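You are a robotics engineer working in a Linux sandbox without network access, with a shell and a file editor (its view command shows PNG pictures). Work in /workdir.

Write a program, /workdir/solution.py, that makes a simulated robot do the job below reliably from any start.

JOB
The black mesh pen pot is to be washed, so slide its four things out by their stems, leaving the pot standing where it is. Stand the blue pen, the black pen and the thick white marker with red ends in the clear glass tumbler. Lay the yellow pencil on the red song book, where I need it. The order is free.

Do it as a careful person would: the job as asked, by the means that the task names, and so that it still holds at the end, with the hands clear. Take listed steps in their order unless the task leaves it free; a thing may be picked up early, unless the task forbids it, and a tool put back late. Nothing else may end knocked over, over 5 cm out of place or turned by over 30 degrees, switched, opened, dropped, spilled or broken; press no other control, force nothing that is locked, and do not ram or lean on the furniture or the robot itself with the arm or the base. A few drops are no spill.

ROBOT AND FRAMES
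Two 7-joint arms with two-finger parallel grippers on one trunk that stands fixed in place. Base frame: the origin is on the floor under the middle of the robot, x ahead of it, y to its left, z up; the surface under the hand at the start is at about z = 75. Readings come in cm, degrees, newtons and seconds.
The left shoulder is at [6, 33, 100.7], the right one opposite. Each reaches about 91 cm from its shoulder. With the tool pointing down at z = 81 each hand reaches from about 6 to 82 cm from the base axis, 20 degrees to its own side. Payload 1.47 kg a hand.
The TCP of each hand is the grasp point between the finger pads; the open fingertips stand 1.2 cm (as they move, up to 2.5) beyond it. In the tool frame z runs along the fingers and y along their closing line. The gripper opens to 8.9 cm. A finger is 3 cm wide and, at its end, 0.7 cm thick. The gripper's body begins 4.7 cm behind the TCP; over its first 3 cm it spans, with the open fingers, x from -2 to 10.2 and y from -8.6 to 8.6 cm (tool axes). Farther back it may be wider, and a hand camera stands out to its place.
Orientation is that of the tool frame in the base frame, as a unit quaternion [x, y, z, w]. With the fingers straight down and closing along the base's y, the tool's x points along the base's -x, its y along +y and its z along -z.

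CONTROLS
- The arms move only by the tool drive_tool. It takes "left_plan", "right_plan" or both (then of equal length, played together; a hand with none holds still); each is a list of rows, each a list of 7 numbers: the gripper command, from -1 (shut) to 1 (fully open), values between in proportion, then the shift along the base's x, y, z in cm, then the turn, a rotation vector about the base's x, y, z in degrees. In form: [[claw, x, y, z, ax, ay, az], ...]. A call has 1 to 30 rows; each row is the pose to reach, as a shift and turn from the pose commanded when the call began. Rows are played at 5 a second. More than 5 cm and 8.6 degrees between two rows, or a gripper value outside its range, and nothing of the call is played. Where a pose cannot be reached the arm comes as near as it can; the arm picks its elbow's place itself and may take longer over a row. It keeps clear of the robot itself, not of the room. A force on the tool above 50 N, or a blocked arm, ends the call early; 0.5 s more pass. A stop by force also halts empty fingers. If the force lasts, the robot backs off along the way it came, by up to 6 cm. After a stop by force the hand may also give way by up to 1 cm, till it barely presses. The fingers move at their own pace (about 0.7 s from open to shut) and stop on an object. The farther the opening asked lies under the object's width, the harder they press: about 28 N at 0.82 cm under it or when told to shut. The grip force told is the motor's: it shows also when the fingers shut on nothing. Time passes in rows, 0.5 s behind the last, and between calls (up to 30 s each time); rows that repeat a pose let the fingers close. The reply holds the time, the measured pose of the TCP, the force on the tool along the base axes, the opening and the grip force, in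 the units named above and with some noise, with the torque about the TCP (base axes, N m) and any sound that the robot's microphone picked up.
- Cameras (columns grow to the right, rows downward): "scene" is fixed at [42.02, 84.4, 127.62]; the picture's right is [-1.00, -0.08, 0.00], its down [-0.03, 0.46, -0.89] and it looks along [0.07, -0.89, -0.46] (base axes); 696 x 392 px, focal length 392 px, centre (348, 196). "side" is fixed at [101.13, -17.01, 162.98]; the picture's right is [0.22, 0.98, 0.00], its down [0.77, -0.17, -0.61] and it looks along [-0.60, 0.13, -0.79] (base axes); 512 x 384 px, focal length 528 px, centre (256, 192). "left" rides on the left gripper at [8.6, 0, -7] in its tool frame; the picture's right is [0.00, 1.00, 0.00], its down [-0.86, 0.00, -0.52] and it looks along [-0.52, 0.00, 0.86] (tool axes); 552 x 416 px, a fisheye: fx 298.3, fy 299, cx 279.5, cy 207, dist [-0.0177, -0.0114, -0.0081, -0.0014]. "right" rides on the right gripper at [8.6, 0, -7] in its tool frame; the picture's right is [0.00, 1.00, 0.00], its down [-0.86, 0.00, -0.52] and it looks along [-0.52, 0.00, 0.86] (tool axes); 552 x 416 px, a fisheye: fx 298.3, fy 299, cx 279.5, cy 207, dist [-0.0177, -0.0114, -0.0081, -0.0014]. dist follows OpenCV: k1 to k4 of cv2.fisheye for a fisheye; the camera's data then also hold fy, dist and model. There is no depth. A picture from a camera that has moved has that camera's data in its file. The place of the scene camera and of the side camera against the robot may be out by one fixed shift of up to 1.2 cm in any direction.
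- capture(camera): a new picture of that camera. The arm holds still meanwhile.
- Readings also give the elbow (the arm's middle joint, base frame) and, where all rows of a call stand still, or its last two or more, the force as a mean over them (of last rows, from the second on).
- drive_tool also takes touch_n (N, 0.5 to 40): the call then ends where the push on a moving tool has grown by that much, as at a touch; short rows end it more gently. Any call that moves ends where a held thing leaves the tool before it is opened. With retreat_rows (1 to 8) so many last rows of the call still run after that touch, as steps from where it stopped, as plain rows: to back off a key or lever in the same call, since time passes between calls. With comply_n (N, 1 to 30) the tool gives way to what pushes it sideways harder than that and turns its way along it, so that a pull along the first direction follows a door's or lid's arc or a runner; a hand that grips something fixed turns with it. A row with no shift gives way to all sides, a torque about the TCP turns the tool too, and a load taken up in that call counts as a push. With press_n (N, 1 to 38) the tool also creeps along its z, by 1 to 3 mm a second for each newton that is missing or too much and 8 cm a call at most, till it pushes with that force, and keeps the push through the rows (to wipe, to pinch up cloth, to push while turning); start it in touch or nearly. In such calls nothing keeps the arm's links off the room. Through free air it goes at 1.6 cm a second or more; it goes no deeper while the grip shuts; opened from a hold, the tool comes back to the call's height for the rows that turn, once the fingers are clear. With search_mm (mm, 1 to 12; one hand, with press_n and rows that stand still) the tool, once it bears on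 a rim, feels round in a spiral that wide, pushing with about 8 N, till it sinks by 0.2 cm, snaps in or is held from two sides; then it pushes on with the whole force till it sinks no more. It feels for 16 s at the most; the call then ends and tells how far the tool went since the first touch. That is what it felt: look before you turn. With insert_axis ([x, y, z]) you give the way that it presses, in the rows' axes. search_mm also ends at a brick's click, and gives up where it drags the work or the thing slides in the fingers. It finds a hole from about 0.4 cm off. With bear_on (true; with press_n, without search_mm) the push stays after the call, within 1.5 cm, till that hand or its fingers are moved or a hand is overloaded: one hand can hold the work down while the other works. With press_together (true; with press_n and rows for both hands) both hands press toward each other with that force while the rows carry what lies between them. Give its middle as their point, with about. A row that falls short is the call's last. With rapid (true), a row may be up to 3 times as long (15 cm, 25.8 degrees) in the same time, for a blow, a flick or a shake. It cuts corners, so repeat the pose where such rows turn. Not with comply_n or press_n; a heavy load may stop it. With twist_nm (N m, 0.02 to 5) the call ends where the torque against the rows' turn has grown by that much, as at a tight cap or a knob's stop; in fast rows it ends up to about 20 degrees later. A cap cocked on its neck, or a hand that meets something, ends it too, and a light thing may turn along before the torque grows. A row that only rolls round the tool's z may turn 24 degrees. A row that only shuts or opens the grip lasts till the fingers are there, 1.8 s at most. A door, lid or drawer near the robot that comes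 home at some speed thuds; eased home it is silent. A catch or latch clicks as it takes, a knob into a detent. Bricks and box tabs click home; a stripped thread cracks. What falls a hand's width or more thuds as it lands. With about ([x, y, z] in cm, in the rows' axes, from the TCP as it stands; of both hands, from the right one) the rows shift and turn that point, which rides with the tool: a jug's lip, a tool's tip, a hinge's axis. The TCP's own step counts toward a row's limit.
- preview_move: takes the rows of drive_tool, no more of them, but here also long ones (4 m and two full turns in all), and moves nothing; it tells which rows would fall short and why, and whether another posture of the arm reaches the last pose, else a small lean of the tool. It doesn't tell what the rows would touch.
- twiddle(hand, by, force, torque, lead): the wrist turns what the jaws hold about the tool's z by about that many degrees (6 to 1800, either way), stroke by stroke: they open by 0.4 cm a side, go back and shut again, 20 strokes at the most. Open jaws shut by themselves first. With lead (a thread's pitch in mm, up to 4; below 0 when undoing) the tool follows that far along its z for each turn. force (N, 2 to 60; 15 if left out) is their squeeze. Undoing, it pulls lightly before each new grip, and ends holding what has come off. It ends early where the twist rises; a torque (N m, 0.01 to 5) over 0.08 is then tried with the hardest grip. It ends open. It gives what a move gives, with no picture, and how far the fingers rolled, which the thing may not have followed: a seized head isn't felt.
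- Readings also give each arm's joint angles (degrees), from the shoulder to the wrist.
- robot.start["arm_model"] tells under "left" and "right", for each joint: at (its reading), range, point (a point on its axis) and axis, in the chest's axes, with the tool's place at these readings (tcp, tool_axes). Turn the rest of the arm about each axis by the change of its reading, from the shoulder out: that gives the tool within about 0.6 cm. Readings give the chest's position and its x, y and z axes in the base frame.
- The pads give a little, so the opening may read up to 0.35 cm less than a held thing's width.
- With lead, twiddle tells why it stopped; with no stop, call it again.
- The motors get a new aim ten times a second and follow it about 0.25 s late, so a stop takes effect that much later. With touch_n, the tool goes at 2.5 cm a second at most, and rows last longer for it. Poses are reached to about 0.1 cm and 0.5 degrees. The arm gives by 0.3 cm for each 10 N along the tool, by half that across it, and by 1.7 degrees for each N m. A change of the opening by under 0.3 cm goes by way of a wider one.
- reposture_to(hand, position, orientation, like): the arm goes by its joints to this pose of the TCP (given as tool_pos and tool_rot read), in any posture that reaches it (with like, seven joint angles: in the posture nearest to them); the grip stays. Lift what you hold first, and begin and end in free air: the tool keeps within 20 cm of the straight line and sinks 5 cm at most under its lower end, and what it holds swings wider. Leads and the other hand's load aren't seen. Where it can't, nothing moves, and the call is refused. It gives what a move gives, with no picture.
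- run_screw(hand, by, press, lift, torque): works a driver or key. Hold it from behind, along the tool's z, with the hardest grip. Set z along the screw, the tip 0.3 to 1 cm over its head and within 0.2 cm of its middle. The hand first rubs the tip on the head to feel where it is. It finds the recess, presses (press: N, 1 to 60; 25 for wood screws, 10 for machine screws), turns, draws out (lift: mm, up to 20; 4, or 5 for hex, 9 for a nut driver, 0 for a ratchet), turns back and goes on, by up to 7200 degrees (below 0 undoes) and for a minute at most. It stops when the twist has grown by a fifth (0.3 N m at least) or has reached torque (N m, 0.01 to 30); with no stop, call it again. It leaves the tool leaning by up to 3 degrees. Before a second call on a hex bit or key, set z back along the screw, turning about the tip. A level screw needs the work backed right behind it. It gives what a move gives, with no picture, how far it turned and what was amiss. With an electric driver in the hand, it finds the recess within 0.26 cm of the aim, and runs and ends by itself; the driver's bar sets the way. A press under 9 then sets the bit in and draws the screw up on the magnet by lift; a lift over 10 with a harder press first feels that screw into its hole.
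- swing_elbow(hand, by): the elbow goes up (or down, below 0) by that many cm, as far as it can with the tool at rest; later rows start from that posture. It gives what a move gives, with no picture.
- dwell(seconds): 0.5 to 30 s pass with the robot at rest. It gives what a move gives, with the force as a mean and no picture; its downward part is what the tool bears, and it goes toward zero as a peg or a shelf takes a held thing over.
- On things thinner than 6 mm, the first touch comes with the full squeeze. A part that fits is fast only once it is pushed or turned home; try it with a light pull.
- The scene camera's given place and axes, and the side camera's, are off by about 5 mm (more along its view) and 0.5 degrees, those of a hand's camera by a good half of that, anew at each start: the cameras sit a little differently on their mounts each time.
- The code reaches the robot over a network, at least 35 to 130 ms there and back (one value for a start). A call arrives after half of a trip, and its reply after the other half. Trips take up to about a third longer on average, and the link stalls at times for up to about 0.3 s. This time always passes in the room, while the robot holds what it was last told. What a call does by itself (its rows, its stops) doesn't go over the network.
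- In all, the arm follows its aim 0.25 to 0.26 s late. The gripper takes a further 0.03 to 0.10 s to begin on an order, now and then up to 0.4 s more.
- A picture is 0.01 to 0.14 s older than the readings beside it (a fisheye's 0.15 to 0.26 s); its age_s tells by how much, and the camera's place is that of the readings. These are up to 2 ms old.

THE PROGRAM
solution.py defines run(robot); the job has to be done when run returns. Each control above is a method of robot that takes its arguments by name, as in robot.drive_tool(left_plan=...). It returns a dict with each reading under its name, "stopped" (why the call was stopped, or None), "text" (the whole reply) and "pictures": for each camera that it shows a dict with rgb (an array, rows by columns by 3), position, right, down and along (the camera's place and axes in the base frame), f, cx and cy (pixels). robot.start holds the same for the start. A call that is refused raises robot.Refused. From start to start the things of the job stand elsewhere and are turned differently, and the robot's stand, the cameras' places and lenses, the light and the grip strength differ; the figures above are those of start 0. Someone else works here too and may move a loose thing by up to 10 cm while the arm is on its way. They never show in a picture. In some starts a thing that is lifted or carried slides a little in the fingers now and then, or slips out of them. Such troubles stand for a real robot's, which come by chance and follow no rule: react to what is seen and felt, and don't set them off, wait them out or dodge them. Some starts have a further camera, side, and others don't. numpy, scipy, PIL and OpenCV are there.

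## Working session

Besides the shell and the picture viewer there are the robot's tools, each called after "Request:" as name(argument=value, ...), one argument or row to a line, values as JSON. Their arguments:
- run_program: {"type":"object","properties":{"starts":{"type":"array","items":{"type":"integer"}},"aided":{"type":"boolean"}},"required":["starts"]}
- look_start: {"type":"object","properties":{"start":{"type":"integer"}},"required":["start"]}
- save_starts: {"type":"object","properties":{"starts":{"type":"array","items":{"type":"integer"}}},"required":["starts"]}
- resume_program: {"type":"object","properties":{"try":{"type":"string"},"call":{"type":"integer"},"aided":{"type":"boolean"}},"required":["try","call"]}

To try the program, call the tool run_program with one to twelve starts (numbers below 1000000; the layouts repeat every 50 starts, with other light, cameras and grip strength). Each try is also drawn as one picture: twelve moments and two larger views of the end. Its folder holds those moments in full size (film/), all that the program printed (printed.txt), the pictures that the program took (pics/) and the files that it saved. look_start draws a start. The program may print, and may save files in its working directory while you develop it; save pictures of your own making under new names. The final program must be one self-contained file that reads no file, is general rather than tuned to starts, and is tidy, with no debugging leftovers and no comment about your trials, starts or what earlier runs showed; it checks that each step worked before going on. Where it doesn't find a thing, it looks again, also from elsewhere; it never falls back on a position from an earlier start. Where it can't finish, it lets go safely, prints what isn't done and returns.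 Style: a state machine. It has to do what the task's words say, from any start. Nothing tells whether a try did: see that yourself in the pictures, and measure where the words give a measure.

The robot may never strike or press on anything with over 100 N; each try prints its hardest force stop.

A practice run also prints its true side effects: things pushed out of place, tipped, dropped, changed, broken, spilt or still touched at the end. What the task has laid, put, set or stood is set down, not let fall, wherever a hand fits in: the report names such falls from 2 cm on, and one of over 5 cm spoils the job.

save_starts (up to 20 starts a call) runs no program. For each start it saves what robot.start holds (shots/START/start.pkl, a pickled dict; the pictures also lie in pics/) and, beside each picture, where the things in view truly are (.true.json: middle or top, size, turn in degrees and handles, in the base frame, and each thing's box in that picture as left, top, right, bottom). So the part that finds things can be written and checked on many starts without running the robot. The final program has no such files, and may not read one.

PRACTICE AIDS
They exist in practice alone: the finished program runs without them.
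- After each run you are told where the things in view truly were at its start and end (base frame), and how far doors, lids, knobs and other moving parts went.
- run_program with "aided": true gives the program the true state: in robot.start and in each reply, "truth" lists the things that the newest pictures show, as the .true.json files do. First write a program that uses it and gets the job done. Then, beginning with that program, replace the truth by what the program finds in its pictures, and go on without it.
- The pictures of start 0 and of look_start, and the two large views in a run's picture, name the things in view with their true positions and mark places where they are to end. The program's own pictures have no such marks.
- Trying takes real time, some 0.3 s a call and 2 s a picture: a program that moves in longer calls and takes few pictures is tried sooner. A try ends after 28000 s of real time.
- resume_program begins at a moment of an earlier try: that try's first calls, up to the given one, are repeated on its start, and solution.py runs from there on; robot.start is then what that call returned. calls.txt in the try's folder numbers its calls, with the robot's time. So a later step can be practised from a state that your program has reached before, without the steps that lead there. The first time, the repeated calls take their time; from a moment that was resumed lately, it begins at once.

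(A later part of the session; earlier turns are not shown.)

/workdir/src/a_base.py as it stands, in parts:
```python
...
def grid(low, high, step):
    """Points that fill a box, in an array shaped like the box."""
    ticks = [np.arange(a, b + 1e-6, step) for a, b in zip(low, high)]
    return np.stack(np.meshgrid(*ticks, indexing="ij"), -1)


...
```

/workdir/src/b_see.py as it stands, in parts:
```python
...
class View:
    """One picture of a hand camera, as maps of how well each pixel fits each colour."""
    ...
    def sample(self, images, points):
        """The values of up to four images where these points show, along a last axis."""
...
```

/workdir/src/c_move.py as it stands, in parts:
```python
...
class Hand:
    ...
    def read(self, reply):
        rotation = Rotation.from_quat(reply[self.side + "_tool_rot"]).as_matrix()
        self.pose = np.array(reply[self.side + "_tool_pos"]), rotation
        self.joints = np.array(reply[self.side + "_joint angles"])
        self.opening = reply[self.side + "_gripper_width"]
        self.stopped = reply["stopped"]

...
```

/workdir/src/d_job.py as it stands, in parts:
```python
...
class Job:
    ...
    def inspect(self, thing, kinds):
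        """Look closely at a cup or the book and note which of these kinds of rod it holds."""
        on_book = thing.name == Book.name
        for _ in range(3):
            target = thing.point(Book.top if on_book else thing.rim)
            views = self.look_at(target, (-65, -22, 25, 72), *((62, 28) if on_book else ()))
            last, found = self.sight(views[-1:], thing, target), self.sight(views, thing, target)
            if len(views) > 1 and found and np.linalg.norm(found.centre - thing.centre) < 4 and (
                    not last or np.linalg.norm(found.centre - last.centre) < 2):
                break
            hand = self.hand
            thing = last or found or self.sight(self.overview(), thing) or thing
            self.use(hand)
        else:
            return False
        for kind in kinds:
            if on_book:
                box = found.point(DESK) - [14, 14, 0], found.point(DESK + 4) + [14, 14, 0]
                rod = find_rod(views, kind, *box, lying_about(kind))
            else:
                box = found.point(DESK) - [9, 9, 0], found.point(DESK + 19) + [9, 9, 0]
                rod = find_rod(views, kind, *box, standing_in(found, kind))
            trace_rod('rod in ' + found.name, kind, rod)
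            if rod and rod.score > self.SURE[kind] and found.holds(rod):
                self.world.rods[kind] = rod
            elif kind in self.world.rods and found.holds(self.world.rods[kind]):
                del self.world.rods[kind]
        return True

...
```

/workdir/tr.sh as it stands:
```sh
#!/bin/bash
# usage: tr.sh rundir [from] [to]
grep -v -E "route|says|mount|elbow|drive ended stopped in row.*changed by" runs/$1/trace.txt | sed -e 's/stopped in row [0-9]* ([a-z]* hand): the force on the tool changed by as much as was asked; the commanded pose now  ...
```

```bash
cd /workdir; for s in 1 3 5 6; do echo "=== $s"; ./tr.sh 007_start$s | grep -E "TRUE|rod |shut|set |no grasp|drive ended|SEARCH|LET_GO|cup .* 4 " | grep -v "set down" | cut -c1-150 | sed -e 's/true z.*//' ; done | head -230
```

```text
=== 1
[  8.0   4] TRUE song book None -> [50.7, 31.3, 75.7] -93.0
[  8.0   4] TRUE tumbler None -> [61.6, -42.2, 79.6] -17.0
[ 12.1   7] TRUE pen pot None -> [60.0, 0.0, 79.9] -90.0
[ 23.2  13] cup pot 4 [60.12 -0.38] score 0.37 floor 0.76 around 0.21 wood 0.72 second 0.28
[ 23.2  13] cup tumbler 4 [ 62.   -42.75] score 0.48 floor 0.01 around 0.00 wood 0.94 second 0.13
[ 44.1  22] cup pot 4 [60.25 -0.12] score 0.42 floor 0.82 around 0.26 wood 0.73 second 0.09
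[ 44.1  22] rod in pot marker score 0.78 mid [60.38  1.34 82.6 ] axis [-0.   -0.01 -1.  ] ERR [ 0.18 -0.36  0.5 ] 
[ 44.1  22] rod in pot blue pen score 0.56 mid [60.1  -2.97 83.06] axis [ 0.    0.11 -0.99] ERR [ 0.2  -0.17  0.56] 
[ 44.1  22] rod in pot black pen score 0.22 mid [63.06  1.78 82.76] axis [-0.    0.06 -1.  ] ERR [0.56 0.48 0.26] 
[ 44.1  22] rod in pot pencil score 0.70 mid [62.83 -1.76 83.87] axis [ 0.11 -0.06  0.99] ERR [ 0.03 -0.16 -0.03] 
[ 63.0  28]    shut 1.67 [ 0.08 -0.06 -0.04]
[ 79.9  34]    set TOUCH [ 0.08 -0.04  0.71] w 1.67
[103.6  46] cup tumbler 4 [ 62.12 -42.38] score 0.28 floor 0.08 around 0.07 wood 0.93 second 0.09
[103.6  46] rod in tumbler marker score 0.76 mid [ 59.58 -41.07  83.63] axis [ 0.18 -0.11 -0.98] ERR [-0.02 -0.17  0.63] 
[127.3  55] cup pot 4 [60.25  0.12] score 0.44 floor 0.93 around 0.31 wood 0.76 second 0.09
[127.3  55] rod in pot blue pen score 0.51 mid [60.12 -2.8  83.3 ] axis [ 0.    0.11 -0.99] ERR [ 0.22 -0.    0.8 ] 
[127.3  55] rod in pot black pen score 0.36 mid [62.38  1.19 83.31] axis [-0.09 -0.04 -1.  ] ERR [-0.12 -0.11  0.81] 
[127.3  55] rod in pot pencil score 0.70 mid [62.76 -1.59 83.96] axis [ 0.1  -0.07  0.99] ERR [-0.04  0.01  0.06] 
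[147.3  61]    shut 1.02 [0.06 0.13 0.11]
[165.3  68]    set TOUCH [ 0.1  -0.08  1.06] w 1.02
[188.8  80] cup tumbler 4 [ 62.12 -42.5 ] score 0.28 floor 0.13 around 0.13 wood 0.89 second 0.09
[188.8  80] rod in tumbler marker score 0.75 mid [ 59.61 -41.1   83.65] axis [ 0.18 -0.11 -0.98] ERR [ 0.01 -0.2   0.65] 
[188.8  80] rod in tumbler blue pen score 0.53 mid [ 62.45 -41.21  82.34] axis [-0.2  -0.53 -0.82] ERR [ 0.25 -0.01  0.54] 
[212.2  89] cup pot 4 [60.25  0.  ] score 0.46 floor 0.92 around 0.29 wood 0.78 second 0.09
[212.2  89] rod in pot black pen score 0.39 mid [62.47  1.1  82.93] axis [-0.08 -0.05 -1.  ] ERR [-0.03 -0.1   0.43] 
[212.2  89] rod in pot pencil score 0.78 mid [62.75 -1.67 83.91] axis [ 0.1  -0.07  0.99] ERR [-0.05  0.03  0.01] 
[230.0  95]    shut 1.02 [-0.14  0.02 -0.04]
[248.1 102]    set TOUCH [-0.14  0.12  0.65] w 1.02
[271.9 115] cup tumbler 4 [ 62.  -42.5] score 0.25 floor 0.13 around 0.15 wood 0.88 second 0.08
[271.9 115] rod in tumbler marker score 0.77 mid [ 59.62 -41.05  83.63] axis [ 0.18 -0.11 -0.98] ERR [ 0.02 -0.15  0.63] 
[271.9 115] rod in tumbler blue pen score 0.58 mid [ 62.35 -41.17  82.48] axis [-0.21 -0.53 -0.82] ERR [0.15 0.03 0.68] 
[271.9 115] rod in tumbler black pen score 0.57 mid [ 64.6  -42.56  84.01] axis [-0.16  0.04 -0.99] ERR [-0.   -0.06  0.81] 
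[299.7 125] cup pot 4 [59.88 -0.12] score 0.51 floor 0.93 around 0.10 wood 0.80 second 0.09
[299.7 125] rod in pot pencil score 0.86 mid [62.7  -1.72 83.86] axis [-0.12  0.07 -0.99] ERR [-0.1  -0.12 -0.04] 
[310.5 130]    shut 0.66 [-0.    0.11 -0.09]
[327.1 136]    set TOUCH [ 0.06 -0.09 -0.03] w 0.66
[351.4 149] rod in book pencil score 0.73 mid [49.98 31.95 76.68] axis [ 0.59 -0.81  0.01] ERR [-0.52  0.75 -0.12] 
=== 3
[  8.4   4] TRUE song book None -> [46.1, 37.5, 75.7] -85.0
[  8.4   4] TRUE tumbler None -> [54.4, -40.7, 79.6] -54.0
[ 11.6   6] TRUE pen pot None -> [60.0, -5.0, 79.9] -90.0
[ 23.0  12] cup pot 4 [59.75 -5.38] score 0.35 floor 0.77 around 0.18 wood 0.74 second 0.31
[ 23.0  12] cup tumbler 4 [ 54.12 -40.62] score 0.48 floor 0.03 around 0.00 wood 0.99 second 0.26
[ 43.6  21] cup pot 4 [59.88 -5.25] score 0.37 floor 0.83 around 0.22 wood 0.74 second 0.09
[ 43.6  21] rod in pot marker score 0.76 mid [60.26 -3.52 82.11] axis [-0.01  0.   -1.  ] ERR [ 0.06 -0.12  0.01] 
[ 43.6  21] rod in pot blue pen score 0.56 mid [60.05 -7.85 82.47] axis [-0.    0.11 -0.99] ERR [ 0.15 -0.05 -0.03] 
[ 43.6  21] rod in pot black pen score 0.21 mid [62.37 -3.82 82.4 ] axis [-0.1  -0.07 -0.99] ERR [-0.13 -0.12 -0.1 ] 
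[ 43.6  21] rod in pot pencil score 0.63 mid [62.74 -6.68 83.87] axis [-0.12  0.06 -0.99] ERR [-0.06 -0.08 -0.03] 
[ 61.9  26]    shut 1.68 [-0.01 -0.06  0.03]
[ 83.9  33]    set TOUCH [ 0.04 -0.03  0.27] w 1.68
[108.6  45] cup tumbler 4 [ 54.38 -40.75] score 0.49 floor 0.13 around 0.09 wood 0.93 second 0.10
[108.6  45] rod in tumbler marker score 0.77 mid [ 51.97 -40.32  82.93] axis [ 0.2  -0.04 -0.98] ERR [-0.13 -0.02 -0.07] 
[131.9  54] cup pot 4 [59.88 -5.38] score 0.46 floor 0.95 around 0.24 wood 0.77 second 0.10
[131.9  54] rod in pot blue pen score 0.57 mid [60.07 -7.89 82.53] axis [-0.    0.11 -0.99] ERR [ 0.17 -0.09  0.03] 
[131.9  54] rod in pot black pen score 0.42 mid [62.45 -3.79 82.43] axis [-0.08 -0.05 -1.  ] ERR [-0.05 -0.09 -0.07] 
[131.9  54] rod in pot pencil score 0.67 mid [62.76 -6.69 83.87] axis [-0.12  0.07 -0.99] ERR [-0.04 -0.09 -0.03] 
[146.2  59]    shut 0.98 [0.08 0.11 0.04]
[161.2  65]    set TOUCH [0.02 0.01 0.27] w 0.98
[185.2  77] cup tumbler 4 [ 54.25 -40.75] score 0.45 floor 0.14 around 0.12 wood 0.90 second 0.09
[185.2  77] rod in tumbler marker score 0.78 mid [ 51.97 -40.33  82.91] axis [ 0.19 -0.05 -0.98] ERR [-0.13 -0.03 -0.09] 
[185.2  77] rod in tumbler blue pen score 0.55 mid [ 55.94 -43.4   83.17] axis [-0.06  0.13 -0.99] ERR [ 0.04 -0.2  -0.03] 
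[207.7  86] cup pot 4 [60.   -5.25] score 0.49 floor 0.94 around 0.16 wood 0.79 second 0.08
[207.7  86] rod in pot black pen score 0.41 mid [62.5  -3.95 82.42] axis [-0.09 -0.03 -1.  ] ERR [-0.   -0.15 -0.08] 
[207.7  86] rod in pot pencil score 0.78 mid [62.8  -6.74 83.87] axis [-0.12  0.07 -0.99] ERR [-0.   -0.14 -0.03] 
[217.3  91]    shut 1.0 [-0.   -0.02  0.08]
[237.3  98]    set TOUCH [0.01 0.06 0.18] w 1.0
[260.1 110] cup tumbler 4 [ 54.38 -40.75] score 0.36 floor 0.15 around 0.12 wood 0.89 second 0.10
[260.1 110] rod in tumbler marker score 0.78 mid [ 52.   -40.32  82.92] axis [ 0.2  -0.05 -0.98] ERR [-0.1  -0.02 -0.08] 
[260.1 110] rod in tumbler blue pen score 0.55 mid [ 55.98 -43.36  83.2 ] axis [-0.06  0.14 -0.99] ERR [ 0.08 -0.16 -0.  ] 
[260.1 110] rod in tumbler black pen score 0.52 mid [ 56.69 -38.88  83.01] axis [-0.13 -0.12 -0.98] ERR [ 0.19 -0.08 -0.19] 
[294.3 121] cup pot 4 [60.12 -5.12] score 0.53 floor 0.92 around 0.21 wood 0.81 second 0.08
[294.3 121] rod in pot pencil score 0.82 mid [62.6  -6.57 83.83] axis [ 0.12 -0.06  0.99] ERR [-0.2   0.03 -0.07] 
[316.0 127]    shut 0.74 [ 0.04 -0.07  0.04]
[342.2 143] ## LET_GO pencil
[355.6 155] ## LET_GO pencil
[385.2 167] cup pot 4 [60.62 -5.25] score 0.44 floor 0.91 around 0.24 wood 0.81 second 0.09
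[385.2 167] rod in pot pencil score 0.81 mid [62.57 -6.98 84.1 ] axis [ 0.03 -0.01  1.  ] ERR [-0.13  0.02  0.1 ] 
[395.6 171]    shut 0.75 [0.02 0.   0.05]
[420.5 180]    set TOUCH [-0.05  0.01 -0.05] w 0.75
[445.3 193] rod in book pencil score 0.59 mid [46.1  37.71 76.49] axis [ 0.7  -0.72 -0.  ] ERR [-0.5   0.51 -0.31] 
=== 5
[  9.6   5] TRUE song book None -> [48.7, 29.5, 75.7] 148.0
[  9.6   5] TRUE tumbler None -> [56.5, -13.7, 79.6] 34.0
[ 12.7   7] TRUE pen pot None -> [60.0, 0.0, 79.9] -90.0
[ 23.5  13] cup pot 4 [59.38  0.25] score 0.35 floor 0.73 around 0.23 wood 0.74 second 0.25
[ 23.5  13] cup tumbler 4 [ 56.38 -14.12] score 0.28 floor 0.01 around 0.00 wood 0.98 second 0.24
[ 44.5  22] cup pot 4 [60.   -0.12] score 0.33 floor 0.80 around 0.26 wood 0.73 second 0.11
[ 44.5  22] rod in pot marker score 0.80 mid [60.37  1.6  82.1 ] axis [ 0.    0.01 -1.  ] ERR [ 0.17 -0.   -0.  ] 
[ 44.5  22] rod in pot blue pen score 0.61 mid [60.07 -2.91 82.41] axis [-0.01  0.11 -0.99] ERR [ 0.17 -0.11 -0.09] 
[ 44.5  22] rod in pot black pen score 0.23 mid [62.51  1.19 82.38] axis [-0.11 -0.09 -0.99] ERR [ 0.01 -0.11 -0.12] 
[ 44.5  22] rod in pot pencil score 0.69 mid [62.96 -1.63 83.6 ] axis [-0.13  0.07 -0.99] ERR [ 0.16 -0.03 -0.3 ] 
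[ 63.4  28]    shut 1.68 [-0.   -0.11 -0.  ]
[ 77.6  34]    set TOUCH [-0.05 -0.05  0.24] w 1.68
[100.1  46] cup tumbler 4 [ 56.62 -13.62] score 0.44 floor 0.05 around 0.05 wood 0.93 second 0.11
[100.1  46] rod in tumbler marker score 0.80 mid [ 57.38 -15.84  83.09] axis [-0.09  0.25 -0.96] ERR [-0.02  0.06  0.19] 
[120.8  55] cup pot 4 [60.12 -0.12] score 0.50 floor 0.94 around 0.25 wood 0.76 second 0.10
[120.8  55] rod in pot blue pen score 0.55 mid [60.1  -2.79 82.81] axis [ 0.    0.12 -0.99] ERR [0.2  0.01 0.31] 
[120.8  55] rod in pot black pen score 0.40 mid [62.46  1.3  82.69] axis [-0.1  -0.04 -0.99] ERR [-0.04 -0.    0.19] 
[120.8  55] rod in pot pencil score 0.72 mid [62.89 -1.6  83.89] axis [-0.1   0.07 -0.99] ERR [ 0.09  0.   -0.01] 
[135.7  60]    shut 1.0 [0.04 0.11 0.04]
[149.9  66]    set TOUCH [-0.06  0.12  0.51] w 1.0
[172.0  78] cup tumbler 4 [ 56.62 -13.62] score 0.42 floor 0.08 around 0.09 wood 0.90 second 0.10
[172.0  78] rod in tumbler marker score 0.81 mid [ 57.41 -15.91  83.23] axis [-0.09  0.24 -0.97] ERR [ 0.01 -0.01  0.33] 
[172.0  78] rod in tumbler blue pen score 0.59 mid [ 55.91 -10.8   83.6 ] axis [ 0.08 -0.17 -0.98] ERR [0.11 0.2  0.4 ] 
[192.4  87] cup pot 4 [60.12 -0.12] score 0.52 floor 0.93 around 0.22 wood 0.78 second 0.12
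[192.4  87] rod in pot black pen score 0.39 mid [62.51  1.25 82.41] axis [-0.1  -0.05 -0.99] ERR [ 0.01 -0.05 -0.09] 
[192.4  87] rod in pot pencil score 0.80 mid [62.79 -1.58 83.9 ] axis [-0.12  0.08 -0.99] ERR [-0.01  0.02  0.  ] 
[202.4  92]    shut 1.2 [ 0.05 -0.04  0.02]
[224.8 107] ## LET_GO black pen
[245.8 121] ## LET_GO black pen
[274.9 134] cup pot 4 [60.12 -0.12] score 0.51 floor 0.93 around 0.22 wood 0.78 second 0.12
[274.9 134] rod in pot black pen score 0.48 mid [62.07  1.94 82.79] axis [-0.02 -0.01 -1.  ] ERR [-0.03  0.04  0.29] 
[274.9 134] rod in pot pencil score 0.80 mid [62.82 -1.6  83.86] axis [-0.12  0.07 -0.99] ERR [ 0.02  0.   -0.04] 
[290.6 139]    shut 1.29 [0.1  0.   0.01]
[312.6 154] ## LET_GO black pen
[333.7 168] ## LET_GO black pen
[371.4 181] cup pot 4 [60.12 -0.12] score 0.51 floor 0.94 around 0.17 wood 0.78 second 0.09
[371.4 181] rod in pot black pen score 0.31 mid [62.32  1.81 83.  ] axis [ 0.05 -0.03 -1.  ] ERR [ 0.22 -0.09  0.5 ] 
[371.4 181] rod in pot pencil score 0.83 mid [62.71 -1.61 83.87] axis [ 0.12 -0.07  0.99] ERR [-0.09 -0.01 -0.03] 
[393.1 186]    shut 0.71 [ 0.05 -0.06  0.1 ]
[414.5 193]    set TOUCH [-0.02 -0.02 -0.04] w 0.71
[438.4 205] rod in book pencil score 0.61 mid [48.8  29.13 76.49] axis [ 0.51  0.86 -0.03] ERR [ 0.3   0.23 -0.31] 
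[465.5 215] cup pot 4 [60.12 -0.12] score 0.55 floor 0.95 around 0.21 wood 0.80 second 0.11
[465.5 215] rod in pot black pen score 0.22 mid [59.56 -0.4  81.57] axis [-0.58 -0.19  0.79] ERR [-0.04  0.3   0.37] 
[477.1 219]    shut 1.29 [ 0.02 -0.06 -0.17]
[480.3 221] TRUE pen pot [60.0, 0.0, 79.9] -> [59.8, -0.2, 79.9] -92.0
[490.9 225]    set TOUCH [ 0.04 -0.02  0.53] w 1.29
[514.2 237] cup tumbler 4 [ 56.62 -13.62] score 0.33 floor 0.08 around 0.10 wood 0.89 second 0.10
[514.2 237] rod in tumbler marker score 0.79 mid [ 57.39 -15.97  83.24] axis [-0.1   0.23 -0.97] ERR [-0.01 -0.07  0.34] 
[514.2 237] rod in tumbler blue pen score 0.60 mid [ 55.89 -10.78  83.62] axis [ 0.08 -0.17 -0.98] ERR [0.09 0.22 0.42] 
[514.2 237] rod in tumbler black pen score 0.28 mid [ 54.   -13.85  82.93] axis [ 0.17  0.13 -0.98] ERR [ 0.5  -0.25 -0.17] 
=== 6
[ 10.2   5] TRUE song book None -> [46.0, 33.3, 75.7] -66.0
[ 10.2   5] TRUE tumbler None -> [62.5, -32.5, 79.6] 172.0
[ 14.2   7] TRUE pen pot None -> [60.0, 0.0, 79.9] -90.0
[ 26.1  13] cup pot 4 [59.62 -0.5 ] score 0.34 floor 0.75 around 0.24 wood 0.72 second 0.32
[ 26.1  13] cup tumbler 4 [ 62.12 -32.75] score 0.43 floor 0.46 around 0.20 wood 0.85 second 0.21
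[ 47.5  22] cup pot 4 [59.75 -0.25] score 0.37 floor 0.81 around 0.25 wood 0.74 second 0.09
[ 47.5  22] rod in pot marker score 0.78 mid [60.18  1.55 82.1 ] axis [-0.01  0.   -1.  ] ERR [-0.02 -0.05  0.  ] 
[ 47.5  22] rod in pot blue pen score 0.58 mid [59.89 -2.82 82.49] axis [-0.    0.11 -0.99] ERR [-0.01 -0.02 -0.01] 
[ 47.5  22] rod in pot black pen score 0.22 mid [62.3   1.3  82.42] axis [-0.08 -0.03 -1.  ] ERR [-0.2   0.   -0.08] 
[ 47.5  22] rod in pot pencil score 0.67 mid [62.65 -1.63 83.64] axis [-0.1   0.07 -0.99] ERR [-0.15 -0.03 -0.26] 
[ 65.6  27]    shut 1.7 [-0.06  0.21  0.02]
[ 89.5  34]    set TOUCH [ 0.03 -0.    0.29] w 1.7
[114.7  46] cup tumbler 4 [ 62.25 -32.62] score 0.51 floor 0.09 around 0.08 wood 0.93 second 0.10
[114.7  46] rod in tumbler marker score 0.78 mid [ 60.53 -34.34  82.9 ] axis [ 0.12  0.14 -0.98] ERR [-0.17  0.16 -0.  ] 
[137.9  55] cup pot 4 [59.75 -0.12] score 0.46 floor 0.94 around 0.22 wood 0.76 second 0.09
[137.9  55] rod in pot blue pen score 0.58 mid [59.89 -2.81 82.42] axis [-0.    0.11 -0.99] ERR [-0.01 -0.01 -0.08] 
[137.9  55] rod in pot black pen score 0.39 mid [62.27  1.29 82.42] axis [-0.08 -0.04 -1.  ] ERR [-0.23 -0.01 -0.08] 
[137.9  55] rod in pot pencil score 0.68 mid [62.69 -1.63 83.88] axis [-0.1   0.07 -0.99] ERR [-0.11 -0.03 -0.02] 
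[151.7  59]    shut 1.01 [ 0.02 -0.29  0.03]
[168.5  65]    set TOUCH [ 0.03 -0.05  0.17] w 1.01
[192.8  78] cup tumbler 4 [ 62.25 -32.62] score 0.46 floor 0.13 around 0.12 wood 0.91 second 0.10
[192.8  78] rod in tumbler marker score 0.77 mid [ 60.55 -34.36  82.87] axis [ 0.12  0.14 -0.98] ERR [-0.15  0.14 -0.03] 
[192.8  78] rod in tumbler blue pen score 0.56 mid [ 61.41 -29.72  83.25] axis [ 0.07 -0.19 -0.98] ERR [-0.19 -0.02  0.15] 
[215.4  87] cup pot 4 [59.75 -0.38] score 0.48 floor 0.94 around 0.19 wood 0.79 second 0.09
[215.4  87] rod in pot black pen score 0.39 mid [62.38  0.85 82.44] axis [-0.09  0.   -1.  ] ERR [-0.12 -0.05 -0.06] 
[215.4  87] rod in pot pencil score 0.79 mid [62.56 -1.79 83.87] axis [-0.12  0.07 -0.99] ERR [-0.24 -0.09 -0.03] 
[252.6 100] cup pot 4 [59.75 -0.38] score 0.49 floor 0.93 around 0.19 wood 0.79 second 0.09
[252.6 100] rod in pot black pen score 0.37 mid [62.36  0.84 82.42] axis [-0.09  0.   -1.  ] ERR [-0.14 -0.06 -0.08] 
[252.6 100] rod in pot pencil score 0.81 mid [62.59 -1.79 83.87] axis [-0.12  0.06 -0.99] ERR [-0.21 -0.09 -0.03] 
[299.2 114] cup pot 4 [59.75 -0.25] score 0.48 floor 0.94 around 0.13 wood 0.78 second 0.10
[299.2 114] rod in pot black pen score 0.34 mid [62.31  0.75 82.48] axis [-0.11 -0.02 -0.99] ERR [-0.19 -0.15 -0.02] 
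[299.2 114] rod in pot pencil score 0.72 mid [62.66 -1.74 83.87] axis [-0.12  0.07 -0.99] ERR [-0.14 -0.04 -0.03] 
[320.7 119]    shut 0.73 [ 0.22  0.   -0.01]
[342.6 126]    set TOUCH [-0.03  0.04 -0.03] w 0.73
[366.6 138] rod in book pencil score 0.52 mid [46.03 32.81 76.22] axis [-0.44 -0.9   0.01] ERR [ 0.03 -0.29 -0.58] 
[401.0 149] cup pot 4 [59.75 -0.38] score 0.49 floor 0.98 around 0.23 wood 0.80 second 0.10
[401.0 149] rod in pot black pen score 0.54 mid [62.47  0.86 82.45] axis [-0.1  0.  -1. ] ERR [-0.13 -0.04 -0.05] 
[418.4 155]    shut 0.99 [0.03 0.02 0.04]
[439.6 162]    set TOUCH [-0.03  0.07  0.18] w 0.99
[464.1 175] cup tumbler 4 [ 62.25 -32.5 ] score 0.40 floor 0.14 around 0.12 wood 0.89 second 0.11
[464.1 175] rod in tumbler marker score 0.77 mid [ 60.58 -34.35  82.85] axis [ 0.12  0.14 -0.98] ERR [-0.12  0.15 -0.05] 
[464.1 175] rod in tumbler blue pen score 0.54 mid [ 61.42 -29.72  83.25] axis [ 0.07 -0.19 -0.98] ERR [-0.18 -0.02  0.15] 
[464.1 175] rod in tumbler black pen score 0.53 mid [ 65.19 -33.38  82.97] axis [-0.23  0.05 -0.97] ERR [-0.11 -0.18 -0.13] 
```

```bash
cd /workdir && cat > lib2.py <<'EOF'
import pickle, cv2, numpy as np, sys
np.set_printoptions(precision=2, suppress=True, linewidth=250)
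def load_src(names=('a_base','b_see','c_move','d_job')):
    g={'trace':lambda *a:None,'trace_rod':lambda *a:None,'__name__':'sol'}
    import types
    m=types.ModuleType('sol'); m.__dict__.update(g); sys.modules['sol']=m
    exec(compile(''.join(open(f'/workdir/src/{n}.py').read() for n in names),'sol','exec'),m.__dict__)
    return m
def load(run):
    L=pickle.load(open(f'/workdir/runs/{run}/log.pkl','rb'))
    return [dict(call=c,cam=cam,pic=p,truth=t,last=l) for c,cam,p,t,l in L]
def pic(e):
    return dict(e['pic'],rgb=cv2.imdecode(e['pic']['rgb'],1))
def sheet(run,calls,out,ncol=4,crop=None,scale=1.0,gain=1.0):
    L={e['call']:e for e in load(run)}
    ims=[]
    for c in calls:
        c=min(L,key=lambda k:abs(k-c))
        im=pic(L[c])['rgb'][...,::-1].copy()
        if crop: im=im[crop[1]:crop[3],crop[0]:crop[2]]
        im=cv2.resize(im,None,fx=scale,fy=scale,interpolation=cv2.INTER_CUBIC if scale>1 else cv2.INTER_AREA)
        im=np.clip(im.astype(float)*gain,0,255).astype(np.uint8)
        cv2.putText(im,str(c),(4,16),0,0.5,(0,255,255),1)
        ims.append(im)
    while len(ims)%ncol: ims.append(np.zeros_like(ims[0]))
    cv2.imwrite(out,np.vstack([np.hstack(ims[i:i+ncol]) for i in range(0,len(ims),ncol)]))
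EOF
python3 -c "
from lib2 import *
print([e['call'] for e in load('007_start4')])
sheet('007_start4',[111,113,116,118,120,122,125,127],'v/a.png',4,(200,110,360,310),2.0,1.5)
"
```

```text
[5, 7, 11, 13, 15, 17, 20, 22, 25, 29, 32, 39, 41, 44, 46, 49, 51, 54, 56, 59, 63, 65, 72, 74, 77, 79, 82, 84, 87, 89, 94, 101, 103, 107, 109, 111, 113, 116, 118, 120, 122, 125, 127, 130, 132, 135, 137, 139, 143, 148, 150, 154, 156, 159, 161, 164, 166, 168, 170, 173, 175, 177, 181, 184, 186, 188, 190, 192, 194, 199, 201, 204, 206, 209, 211, 214, 216, 218, 220, 223, 225, 228, 232, 234, 236, 244, 246, 249, 251]
```

View /workdir/v/a.png

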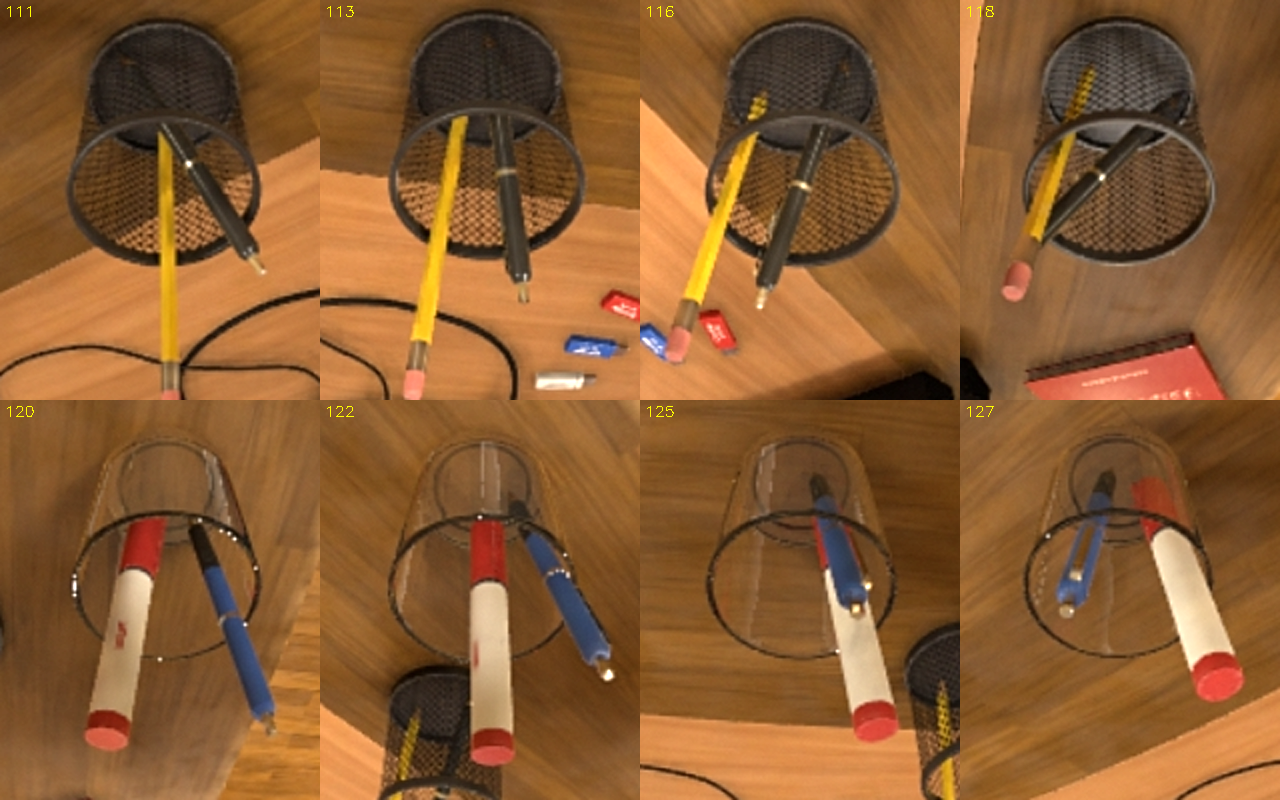

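```bash
cd /workdir && awk '/\[21[5-9]|\[2[2-7][0-9]\./' runs/007_start6/trace.txt | grep -v "rod in\|cup " | cut -c1-260 | head -40; echo; awk '/\[20[0-9]\.|\[2[1-6][0-9]\./' runs/007_start5/trace.txt | grep -v "rod in\|held\|route" | cut -c1-200 | head -30; echo;  awk '/\[31[0-9]\.|\[3[2-7][0-9]\./' runs/007_start3/trace.txt | grep -v "rod in\|held\|route" | cut -c1-200 | head -24
```

```text
[215.4  87] ## GRASP black pen
[215.4  87] set down black pen tumbler fit 1.19 room 1.15 foot [ 63.75 -32.22  76.  ] [-0.16 -0.04 -0.99] z [ 0.43  0.51 -0.74] [-10.   9.   0. 111.  51.  48.  97.]
[215.4  87] grasp black pen roll 195 slant 50 dist 1.5 across -0.6 depth 1.00 room 0.41 [61.8   1.16 88.3 ] [ 0.67 -0.21 -0.71] [ 44.  22.   0. 106. -60.  46. -78.] [ 1.05 -0.02 11.53]
[215.4  87]    route 31 rise 4 0 room 2.3 needed 2.0 [57.75  2.44 92.54] [ 44.  22.   0. 106. -60.  46. -78.]
[232.2  91]    ready score 0.30
[232.2  91] ## CHOOSE black pen
[232.2  91] ## LOCATE black pen
[232.2  91]    route 10 rise 0 0 room 5.7 needed 2.0 [55.63  3.29 98.26] [  39.   26.    0.   80.   -9.   71. -104.]
[235.1  93]    route 10 rise 0 0 room 9.5 needed 2.0 [54.57 -1.35 98.26] [  34.   15.    0.   98.   -4.   59. -152.]
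[237.9  95]    route 52 rise 0 0 room 5.8 needed 2.0 [57.33 -5.74 98.26] [ 26.  15.   0.  98.   5.  60. 149.]
[249.8  98]    route 10 rise 0 0 room 5.2 needed 2.0 [62.43 -6.72 98.26] [22. 29.  0. 76.  9. 74. 97.]
[252.6 100] ## GRASP black pen
[252.6 100] set down black pen tumbler fit 1.19 room 1.15 foot [ 63.75 -32.22  76.  ] [-0.16 -0.04 -0.99] z [ 0.43  0.51 -0.74] [-10.   9.   0. 111.  51.  48.  97.]
[252.6 100] grasp black pen roll 195 slant 50 dist 1.5 across -0.6 depth 1.00 room 0.40 [61.77  1.14 88.28] [ 0.68 -0.2  -0.71] [ 44.  21.   0. 107. -61.  45. -79.] [ 1.04 -0.   11.55]
[252.6 100]    route 31 rise 0 5 room 2.0 needed 2.0 [57.7   2.34 92.52] [ 44.  21.   0. 107. -61.  45. -79.]
[268.5 104]    ready score 0.28
[268.5 104] ## CHOOSE black pen
[268.5 104]    route 26 rise 0 0 room 2.9 needed 2.0 [ 36. -38. 110.] [  -9.  -33.    0.  125.    0.   88. -144.]
[275.1 105] ## LOCATE pencil
[275.1 105]    route 26 rise 0 0 room 7.7 needed 2.0 [55.72 -4.11 98.26] [  40.   28.    0.   78.   -9.   72. -104.]

[202.4  92]    shut 1.2 [ 0.05 -0.04  0.02]
[202.4  92] ## DRAW_OUT black pen
[205.2  94] ## CARRY black pen
[205.2  94] set down black pen tumbler fit 0.65 room 1.24 foot [ 55.08 -13.62  76.  ] [ 0.16  0.   -0.99] z [-0.15  0.51 -0.85] [  8.   8.   0. 105.  33.  75.  55.]
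[218.4  97] cup tumbler 1 [ 56.62 -13.5 ] score 0.16 floor 0.02 around 0.02 wood 0.36 second 0.13
[218.4  97] ## CARRY black pen
[218.4  97] set down black pen tumbler fit 0.65 room 1.24 foot [ 55.08 -13.62  76.  ] [ 0.16  0.   -0.99] z [-0.15  0.51 -0.85] [  8.   8.   0. 105.  33.  75.  55.]
[219.7  99] cup tumbler 1 [ 56.62 -13.5 ] score 0.17 floor 0.03 around 0.02 wood 0.36 second 0.13
[219.7  99] ## CARRY black pen
[219.7  99] set down black pen tumbler fit 0.65 room 1.24 foot [ 55.08 -13.62  76.  ] [ 0.16  0.   -0.99] z [-0.15  0.51 -0.85] [  8.   8.   0. 105.  33.  75.  55.]
[220.9 101] cup tumbler 1 [ 56.62 -13.5 ] score 0.16 floor 0.03 around 0.02 wood 0.37 second 0.13
[220.9 101] ## CARRY black pen
[220.9 101] set down black pen tumbler fit 0.65 room 1.24 foot [ 55.08 -13.62  76.  ] [ 0.16  0.   -0.99] z [-0.15  0.51 -0.85] [  8.   8.   0. 105.  33.  75.  55.]
[222.2 103] cup tumbler 1 [ 56.62 -13.5 ] score 0.19 floor 0.03 around 0.02 wood 0.38 second 0.12
[222.2 103] ## CARRY black pen
[222.2 103] set down black pen tumbler fit 0.65 room 1.24 foot [ 55.08 -13.62  76.  ] [ 0.16  0.   -0.99] z [-0.15  0.51 -0.85] [  8.   8.   0. 105.  33.  75.  55.]
[223.5 105] cup tumbler 1 [ 56.62 -13.5 ] score 0.16 floor 0.03 around 0.02 wood 0.36 second 0.12
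[223.5 105] ## CARRY black pen
[223.5 105] set down black pen tumbler fit 0.65 room 1.24 foot [ 55.08 -13.62  76.  ] [ 0.16  0.   -0.99] z [-0.15  0.51 -0.85] [  8.   8.   0. 105.  33.  75.  55.]
[224.8 107] cup tumbler 1 [ 56.62 -13.5 ] score 0.17 floor 0.04 around 0.02 wood 0.37 second 0.12
[224.8 107] ## CARRY black pen
[224.8 107] set down black pen tumbler fit 0.65 room 1.24 foot [ 55.08 -13.62  76.  ] [ 0.16  0.   -0.99] z [-0.15  0.51 -0.85] [  8.   8.   0. 105.  33.  75.  55.]
[224.8 107] ## LET_GO black pen
[224.8 107] ## CARRY black pen
[224.8 107] set down black pen pot fit 1.67 room 0.63 foot [61.93  1.68 75.35] [-0.03 -0.03 -1.  ] z [ 0.54 -0.17 -0.82] [  40.   23.    0.   89.  -37.   54. -107.]
[239.4 111] cup pot 1 [77.12 -2.5 ] score 0.13 floor 0.25 around 0.00 wood 0.86 second 0.08
[239.4 111] ## CARRY black pen
[239.4 111] set down black pen pot fit 1.67 room 0.63 foot [61.93  1.68 75.35] [-0.03 -0.03 -1.  ] z [ 0.54 -0.17 -0.82] [  40.   23.    0.   89.  -37.   54. -107.]
[240.7 113] cup pot 1 [77.12 -1.25] score 0.13 floor 0.25 around 0.00 wood 0.87 second 0.10
[240.7 113] ## CARRY black pen

[310.7 125]    ready score 0.78
[310.7 125] cup pot 1 [63.25 -4.88] score 0.15 floor 0.28 around 0.00 wood 0.48 second 0.15
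[316.0 127]    shut 0.74 [ 0.04 -0.07  0.04]
[316.0 127] ## DRAW_OUT pencil
[318.8 129] ## CARRY pencil
[318.8 129] set down pencil book fit 68.30 room 6.54 foot [40.53 43.18 76.78] [-0.69  0.72 -0.04] z [-0.26  0.27 -0.92] [  7.  12.   0. 110. -14.  76. 147.]
[336.2 133] book 1 Book(centre=array([46.5, 37. ]), yaw=8) score 0.44
[336.2 133] ## CARRY pencil
[336.2 133] set down pencil book fit 68.30 room 6.54 foot [40.53 43.18 76.78] [-0.69  0.72 -0.04] z [-0.26  0.27 -0.92] [  7.  12.   0. 110. -14.  76. 147.]
[337.4 135] book 1 Book(centre=array([46.5, 37. ]), yaw=8) score 0.43
[337.4 135] ## CARRY pencil
[337.4 135] set down pencil book fit 68.30 room 6.54 foot [40.53 43.18 76.78] [-0.69  0.72 -0.04] z [-0.26  0.27 -0.92] [  7.  12.   0. 110. -14.  76. 147.]
[338.6 137] book 1 Book(centre=array([46.5, 37. ]), yaw=8) score 0.44
[338.6 137] ## CARRY pencil
[338.6 137] set down pencil book fit 68.30 room 6.54 foot [40.53 43.18 76.78] [-0.69  0.72 -0.04] z [-0.26  0.27 -0.92] [  7.  12.   0. 110. -14.  76. 147.]
[339.8 139] book 1 Book(centre=array([46.5, 37. ]), yaw=8) score 0.43
[339.8 139] ## CARRY pencil
[339.8 139] set down pencil book fit 68.30 room 6.54 foot [40.53 43.18 76.78] [-0.69  0.72 -0.04] z [-0.26  0.27 -0.92] [  7.  12.   0. 110. -14.  76. 147.]
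[341.0 141] book 1 Book(centre=array([46.5, 37. ]), yaw=8) score 0.44
[341.0 141] ## CARRY pencil
[341.0 141] set down pencil book fit 68.30 room 6.54 foot [40.53 43.18 76.78] [-0.69  0.72 -0.04] z [-0.26  0.27 -0.92] [  7.  12.   0. 110. -14.  76. 147.]
[342.2 143] book 1 Book(centre=array([46.5, 37. ]), yaw=8) score 0.44
[342.2 143] ## CARRY pencil
[342.2 143] set down pencil book fit 68.30 room 6.54 foot [40.53 43.18 76.78] [-0.69  0.72 -0.04] z [-0.26  0.27 -0.92] [  7.  12.   0. 110. -14.  76. 147.]
```

```bash
cd /workdir && python3 -c "
from lib2 import *
sheet('007_start4',[25,29,32,59,63,65,94,139,143,177,184,228],'v/a.png',4,None,0.62,1.3)
"
```

```text
(no output)
```

View /workdir/v/a.png

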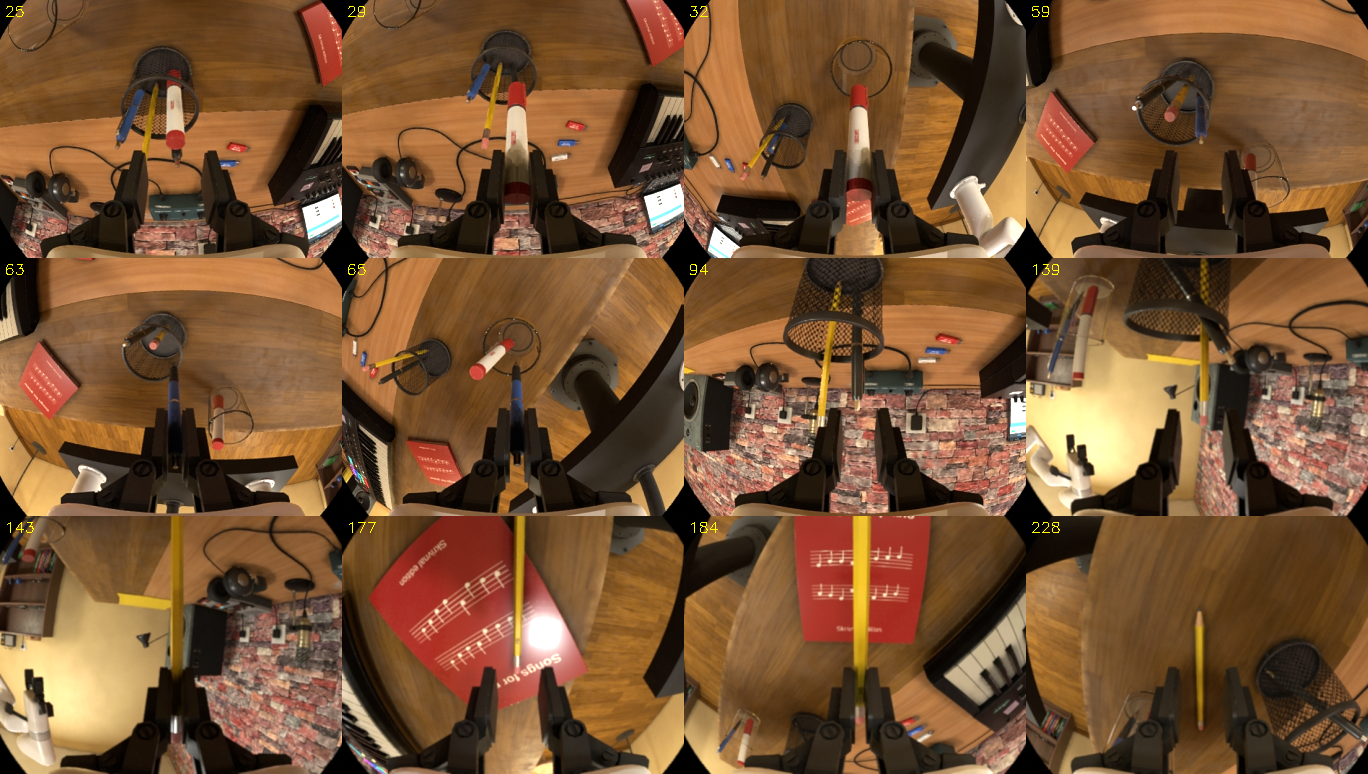

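```bash
cd /workdir && cat > t_col.py <<'EOF'
from lib2 import *
S=load_src()
for run in ['006_start0']+['007_start%d'%i for i in range(1,7)]:
    L=load(run)
    if len(L)>100: L=L[:8]+L[-60:]
    for cam in ('left','right'):
        rows=[]
        for e in L:
            if e['cam']!=cam: continue
            p=pic(e); v=S.View(p,np.zeros(6),e['last'][cam+'_gripper_width'])
            rgb=cv2.GaussianBlur(p['rgb'].astype(np.float32),(0,0),0.7)
            r,g,b=np.moveaxis(np.log(rgb+5),-1,0); warm,cool=r-g,b-g
            wood=(v.open>0)&(np.abs(warm-0.42)<0.2)&(np.abs(cool+0.62)<0.3)
            rows.append([np.median(warm[wood]),np.median(cool[wood]),np.percentile(g[wood],35),wood.mean(),rgb[v.open>0].mean()])
        rows=np.array(rows)
        print(run,cam,len(rows),'first',rows[:2].mean(0),'min',rows.min(0),'max',rows.max(0))
EOF
python3 t_col.py
```

```text
006_start0 left 13 first [ 0.36 -0.58  4.14  0.45 61.61] min [ 0.35 -0.62  3.59  0.21 57.03] max [ 0.39 -0.52  4.34  0.53 69.25]
006_start0 right 35 first [ 0.39 -0.57  4.04  0.55 59.63] min [ 0.35 -0.6   3.96  0.35 56.84] max [ 0.4  -0.47  4.29  0.57 72.52]
007_start1 left 13 first [ 0.4  -0.59  4.11  0.45 58.74] min [ 0.38 -0.61  3.9   0.27 49.94] max [ 0.43 -0.5   4.22  0.55 64.76]
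007_start1 right 35 first [ 0.36 -0.56  3.95  0.54 49.83] min [ 0.33 -0.58  3.76  0.36 45.87] max [ 0.38 -0.48  4.15  0.56 63.65]
007_start2 left 17 first [ 0.39 -0.6   4.05  0.47 54.03] min [ 0.38 -0.62  3.82  0.32 46.87] max [ 0.42 -0.54  4.22  0.55 63.75]
007_start2 right 51 first [ 0.35 -0.57  4.08  0.53 62.64] min [ 0.33 -0.62  3.83  0.27 50.31] max [ 0.38 -0.5   4.15  0.54 78.61]
007_start3 left 32 first [ 0.4  -0.55  4.38  0.46 79.22] min [ 0.36 -0.59  3.19  0.2  65.05] max [ 0.42 -0.45  4.47  0.55 93.39]
007_start3 right 35 first [ 0.35 -0.52  4.13  0.51 64.39] min [ 0.31 -0.54  3.99  0.37 58.27] max [ 0.37 -0.44  4.33  0.53 74.54]
007_start4 left 46 first [ 0.36 -0.57  4.21  0.46 64.1 ] min [ 0.35 -0.67  3.55  0.25 45.21] max [ 0.38 -0.52  4.36  0.57 75.99]
007_start4 right 43 first [ 0.39 -0.58  4.15  0.56 63.19] min [ 0.36 -0.64  3.93  0.31 52.69] max [ 0.41 -0.47  4.29  0.58 73.84]
007_start5 left 13 first [ 0.36 -0.56  4.    0.44 53.22] min [ 0.35 -0.59  3.82  0.28 45.91] max [ 0.38 -0.49  4.06  0.52 56.52]
007_start5 right 71 first [ 0.36 -0.54  4.08  0.54 57.97] min [ 0.35 -0.58  3.39  0.33 48.52] max [ 0.38 -0.49  4.17  0.57 64.61]
007_start6 left 13 first [ 0.41 -0.59  4.17  0.45 66.59] min [ 0.4  -0.63  3.46  0.2  53.76] max [ 0.43 -0.51  4.24  0.54 75.36]
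007_start6 right 45 first [ 0.4  -0.57  4.    0.54 59.31] min [ 0.36 -0.58  3.86  0.29 51.25] max [ 0.43 -0.47  4.24  0.56 74.24]
```

```bash
cd /workdir && cat > t_prof.py <<'EOF'
from lib2 import *
S=load_src()
def tiles(run,calls,name,z):
    out=[]
    L={e['call']:e for e in load(run)}
    for c in calls:
        e=L[c]; p=pic(e); v=S.View(p,np.zeros(6),e['last'][e['cam']+'_gripper_width'])
        t=[t for t in e['truth'] if t['name']==name][0]
        pts=S.grid([t['centre'][0]-6,t['centre'][1]-6,z],[t['centre'][0]+6,t['centre'][1]+6,z],0.07)[:,:,0]
        rgb=cv2.GaussianBlur(p['rgb'].astype(np.float32),(0,0),0.7)
        r,g,b=np.moveaxis(np.log(rgb+5),-1,0)
        s=v.sample([rgb[...,0],rgb[...,1],rgb[...,2],(b-r)],pts)
        out.append(np.vstack([np.clip(s[...,2::-1]*1.5,0,255),np.repeat(np.clip((s[...,3:]+1.2)*200,0,255),3,-1)]).astype(np.uint8))
    return out
a=tiles('007_start4',[7,13,15,22,25,59,94,139],'pen pot',84.75)
b=tiles('007_start2',[7,13,537,539,542,544,547,598],'pen pot',84.75)
c=tiles('007_start5',[11,13,32,39,41,97,228,237],'tumbler',84.2)
cv2.imwrite('v/a.png',np.vstack([np.hstack(a),np.hstack(b),np.hstack(c)]))
EOF
python3 -c "
from lib2 import *
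print([e['call'] for e in load('007_start2')][:6],[e['call'] for e in load('007_start2') if 530<e['call']<600]);print([e['call'] for e in load('007_start5')])"; python3 t_prof.py
```

```text
[5, 7, 11, 13, 16, 18] [532, 534, 537, 539, 542, 544, 547, 551, 554, 561, 563, 566, 568, 570, 572, 575, 577, 579, 581, 584, 586, 588, 590, 593, 595, 598]
[5, 7, 11, 13, 15, 17, 20, 22, 26, 30, 32, 39, 41, 44, 46, 48, 50, 53, 55, 58, 62, 64, 71, 73, 76, 78, 80, 82, 85, 87, 90, 94, 97, 99, 101, 103, 105, 107, 111, 113, 115, 117, 119, 121, 127, 129, 132, 134, 137, 141, 144, 146, 148, 150, 152, 154, 158, 160, 162, 164, 166, 168, 174, 176, 179, 181, 184, 188, 191, 198, 200, 203, 205, 208, 210, 213, 215, 217, 221, 223, 230, 232, 235, 237]Traceback (most recent call last):
  File "/workdir/t_prof.py", line 17, in <module>
    c=tiles('007_start5',[11,13,32,39,41,97,228,237],'tumbler',84.2)
  File "/workdir/t_prof.py", line 7, in tiles
    e=L[c]; p=pic(e); v=S.View(p,np.zeros(6),e['last'][e['cam']+'_gripper_width'])
      ~^^^
KeyError: 228
```

```bash
cd /workdir && sed -i 's/97,228,237/97,223,237/' t_prof.py && python3 t_prof.py && echo ok
```

```text
ok
```

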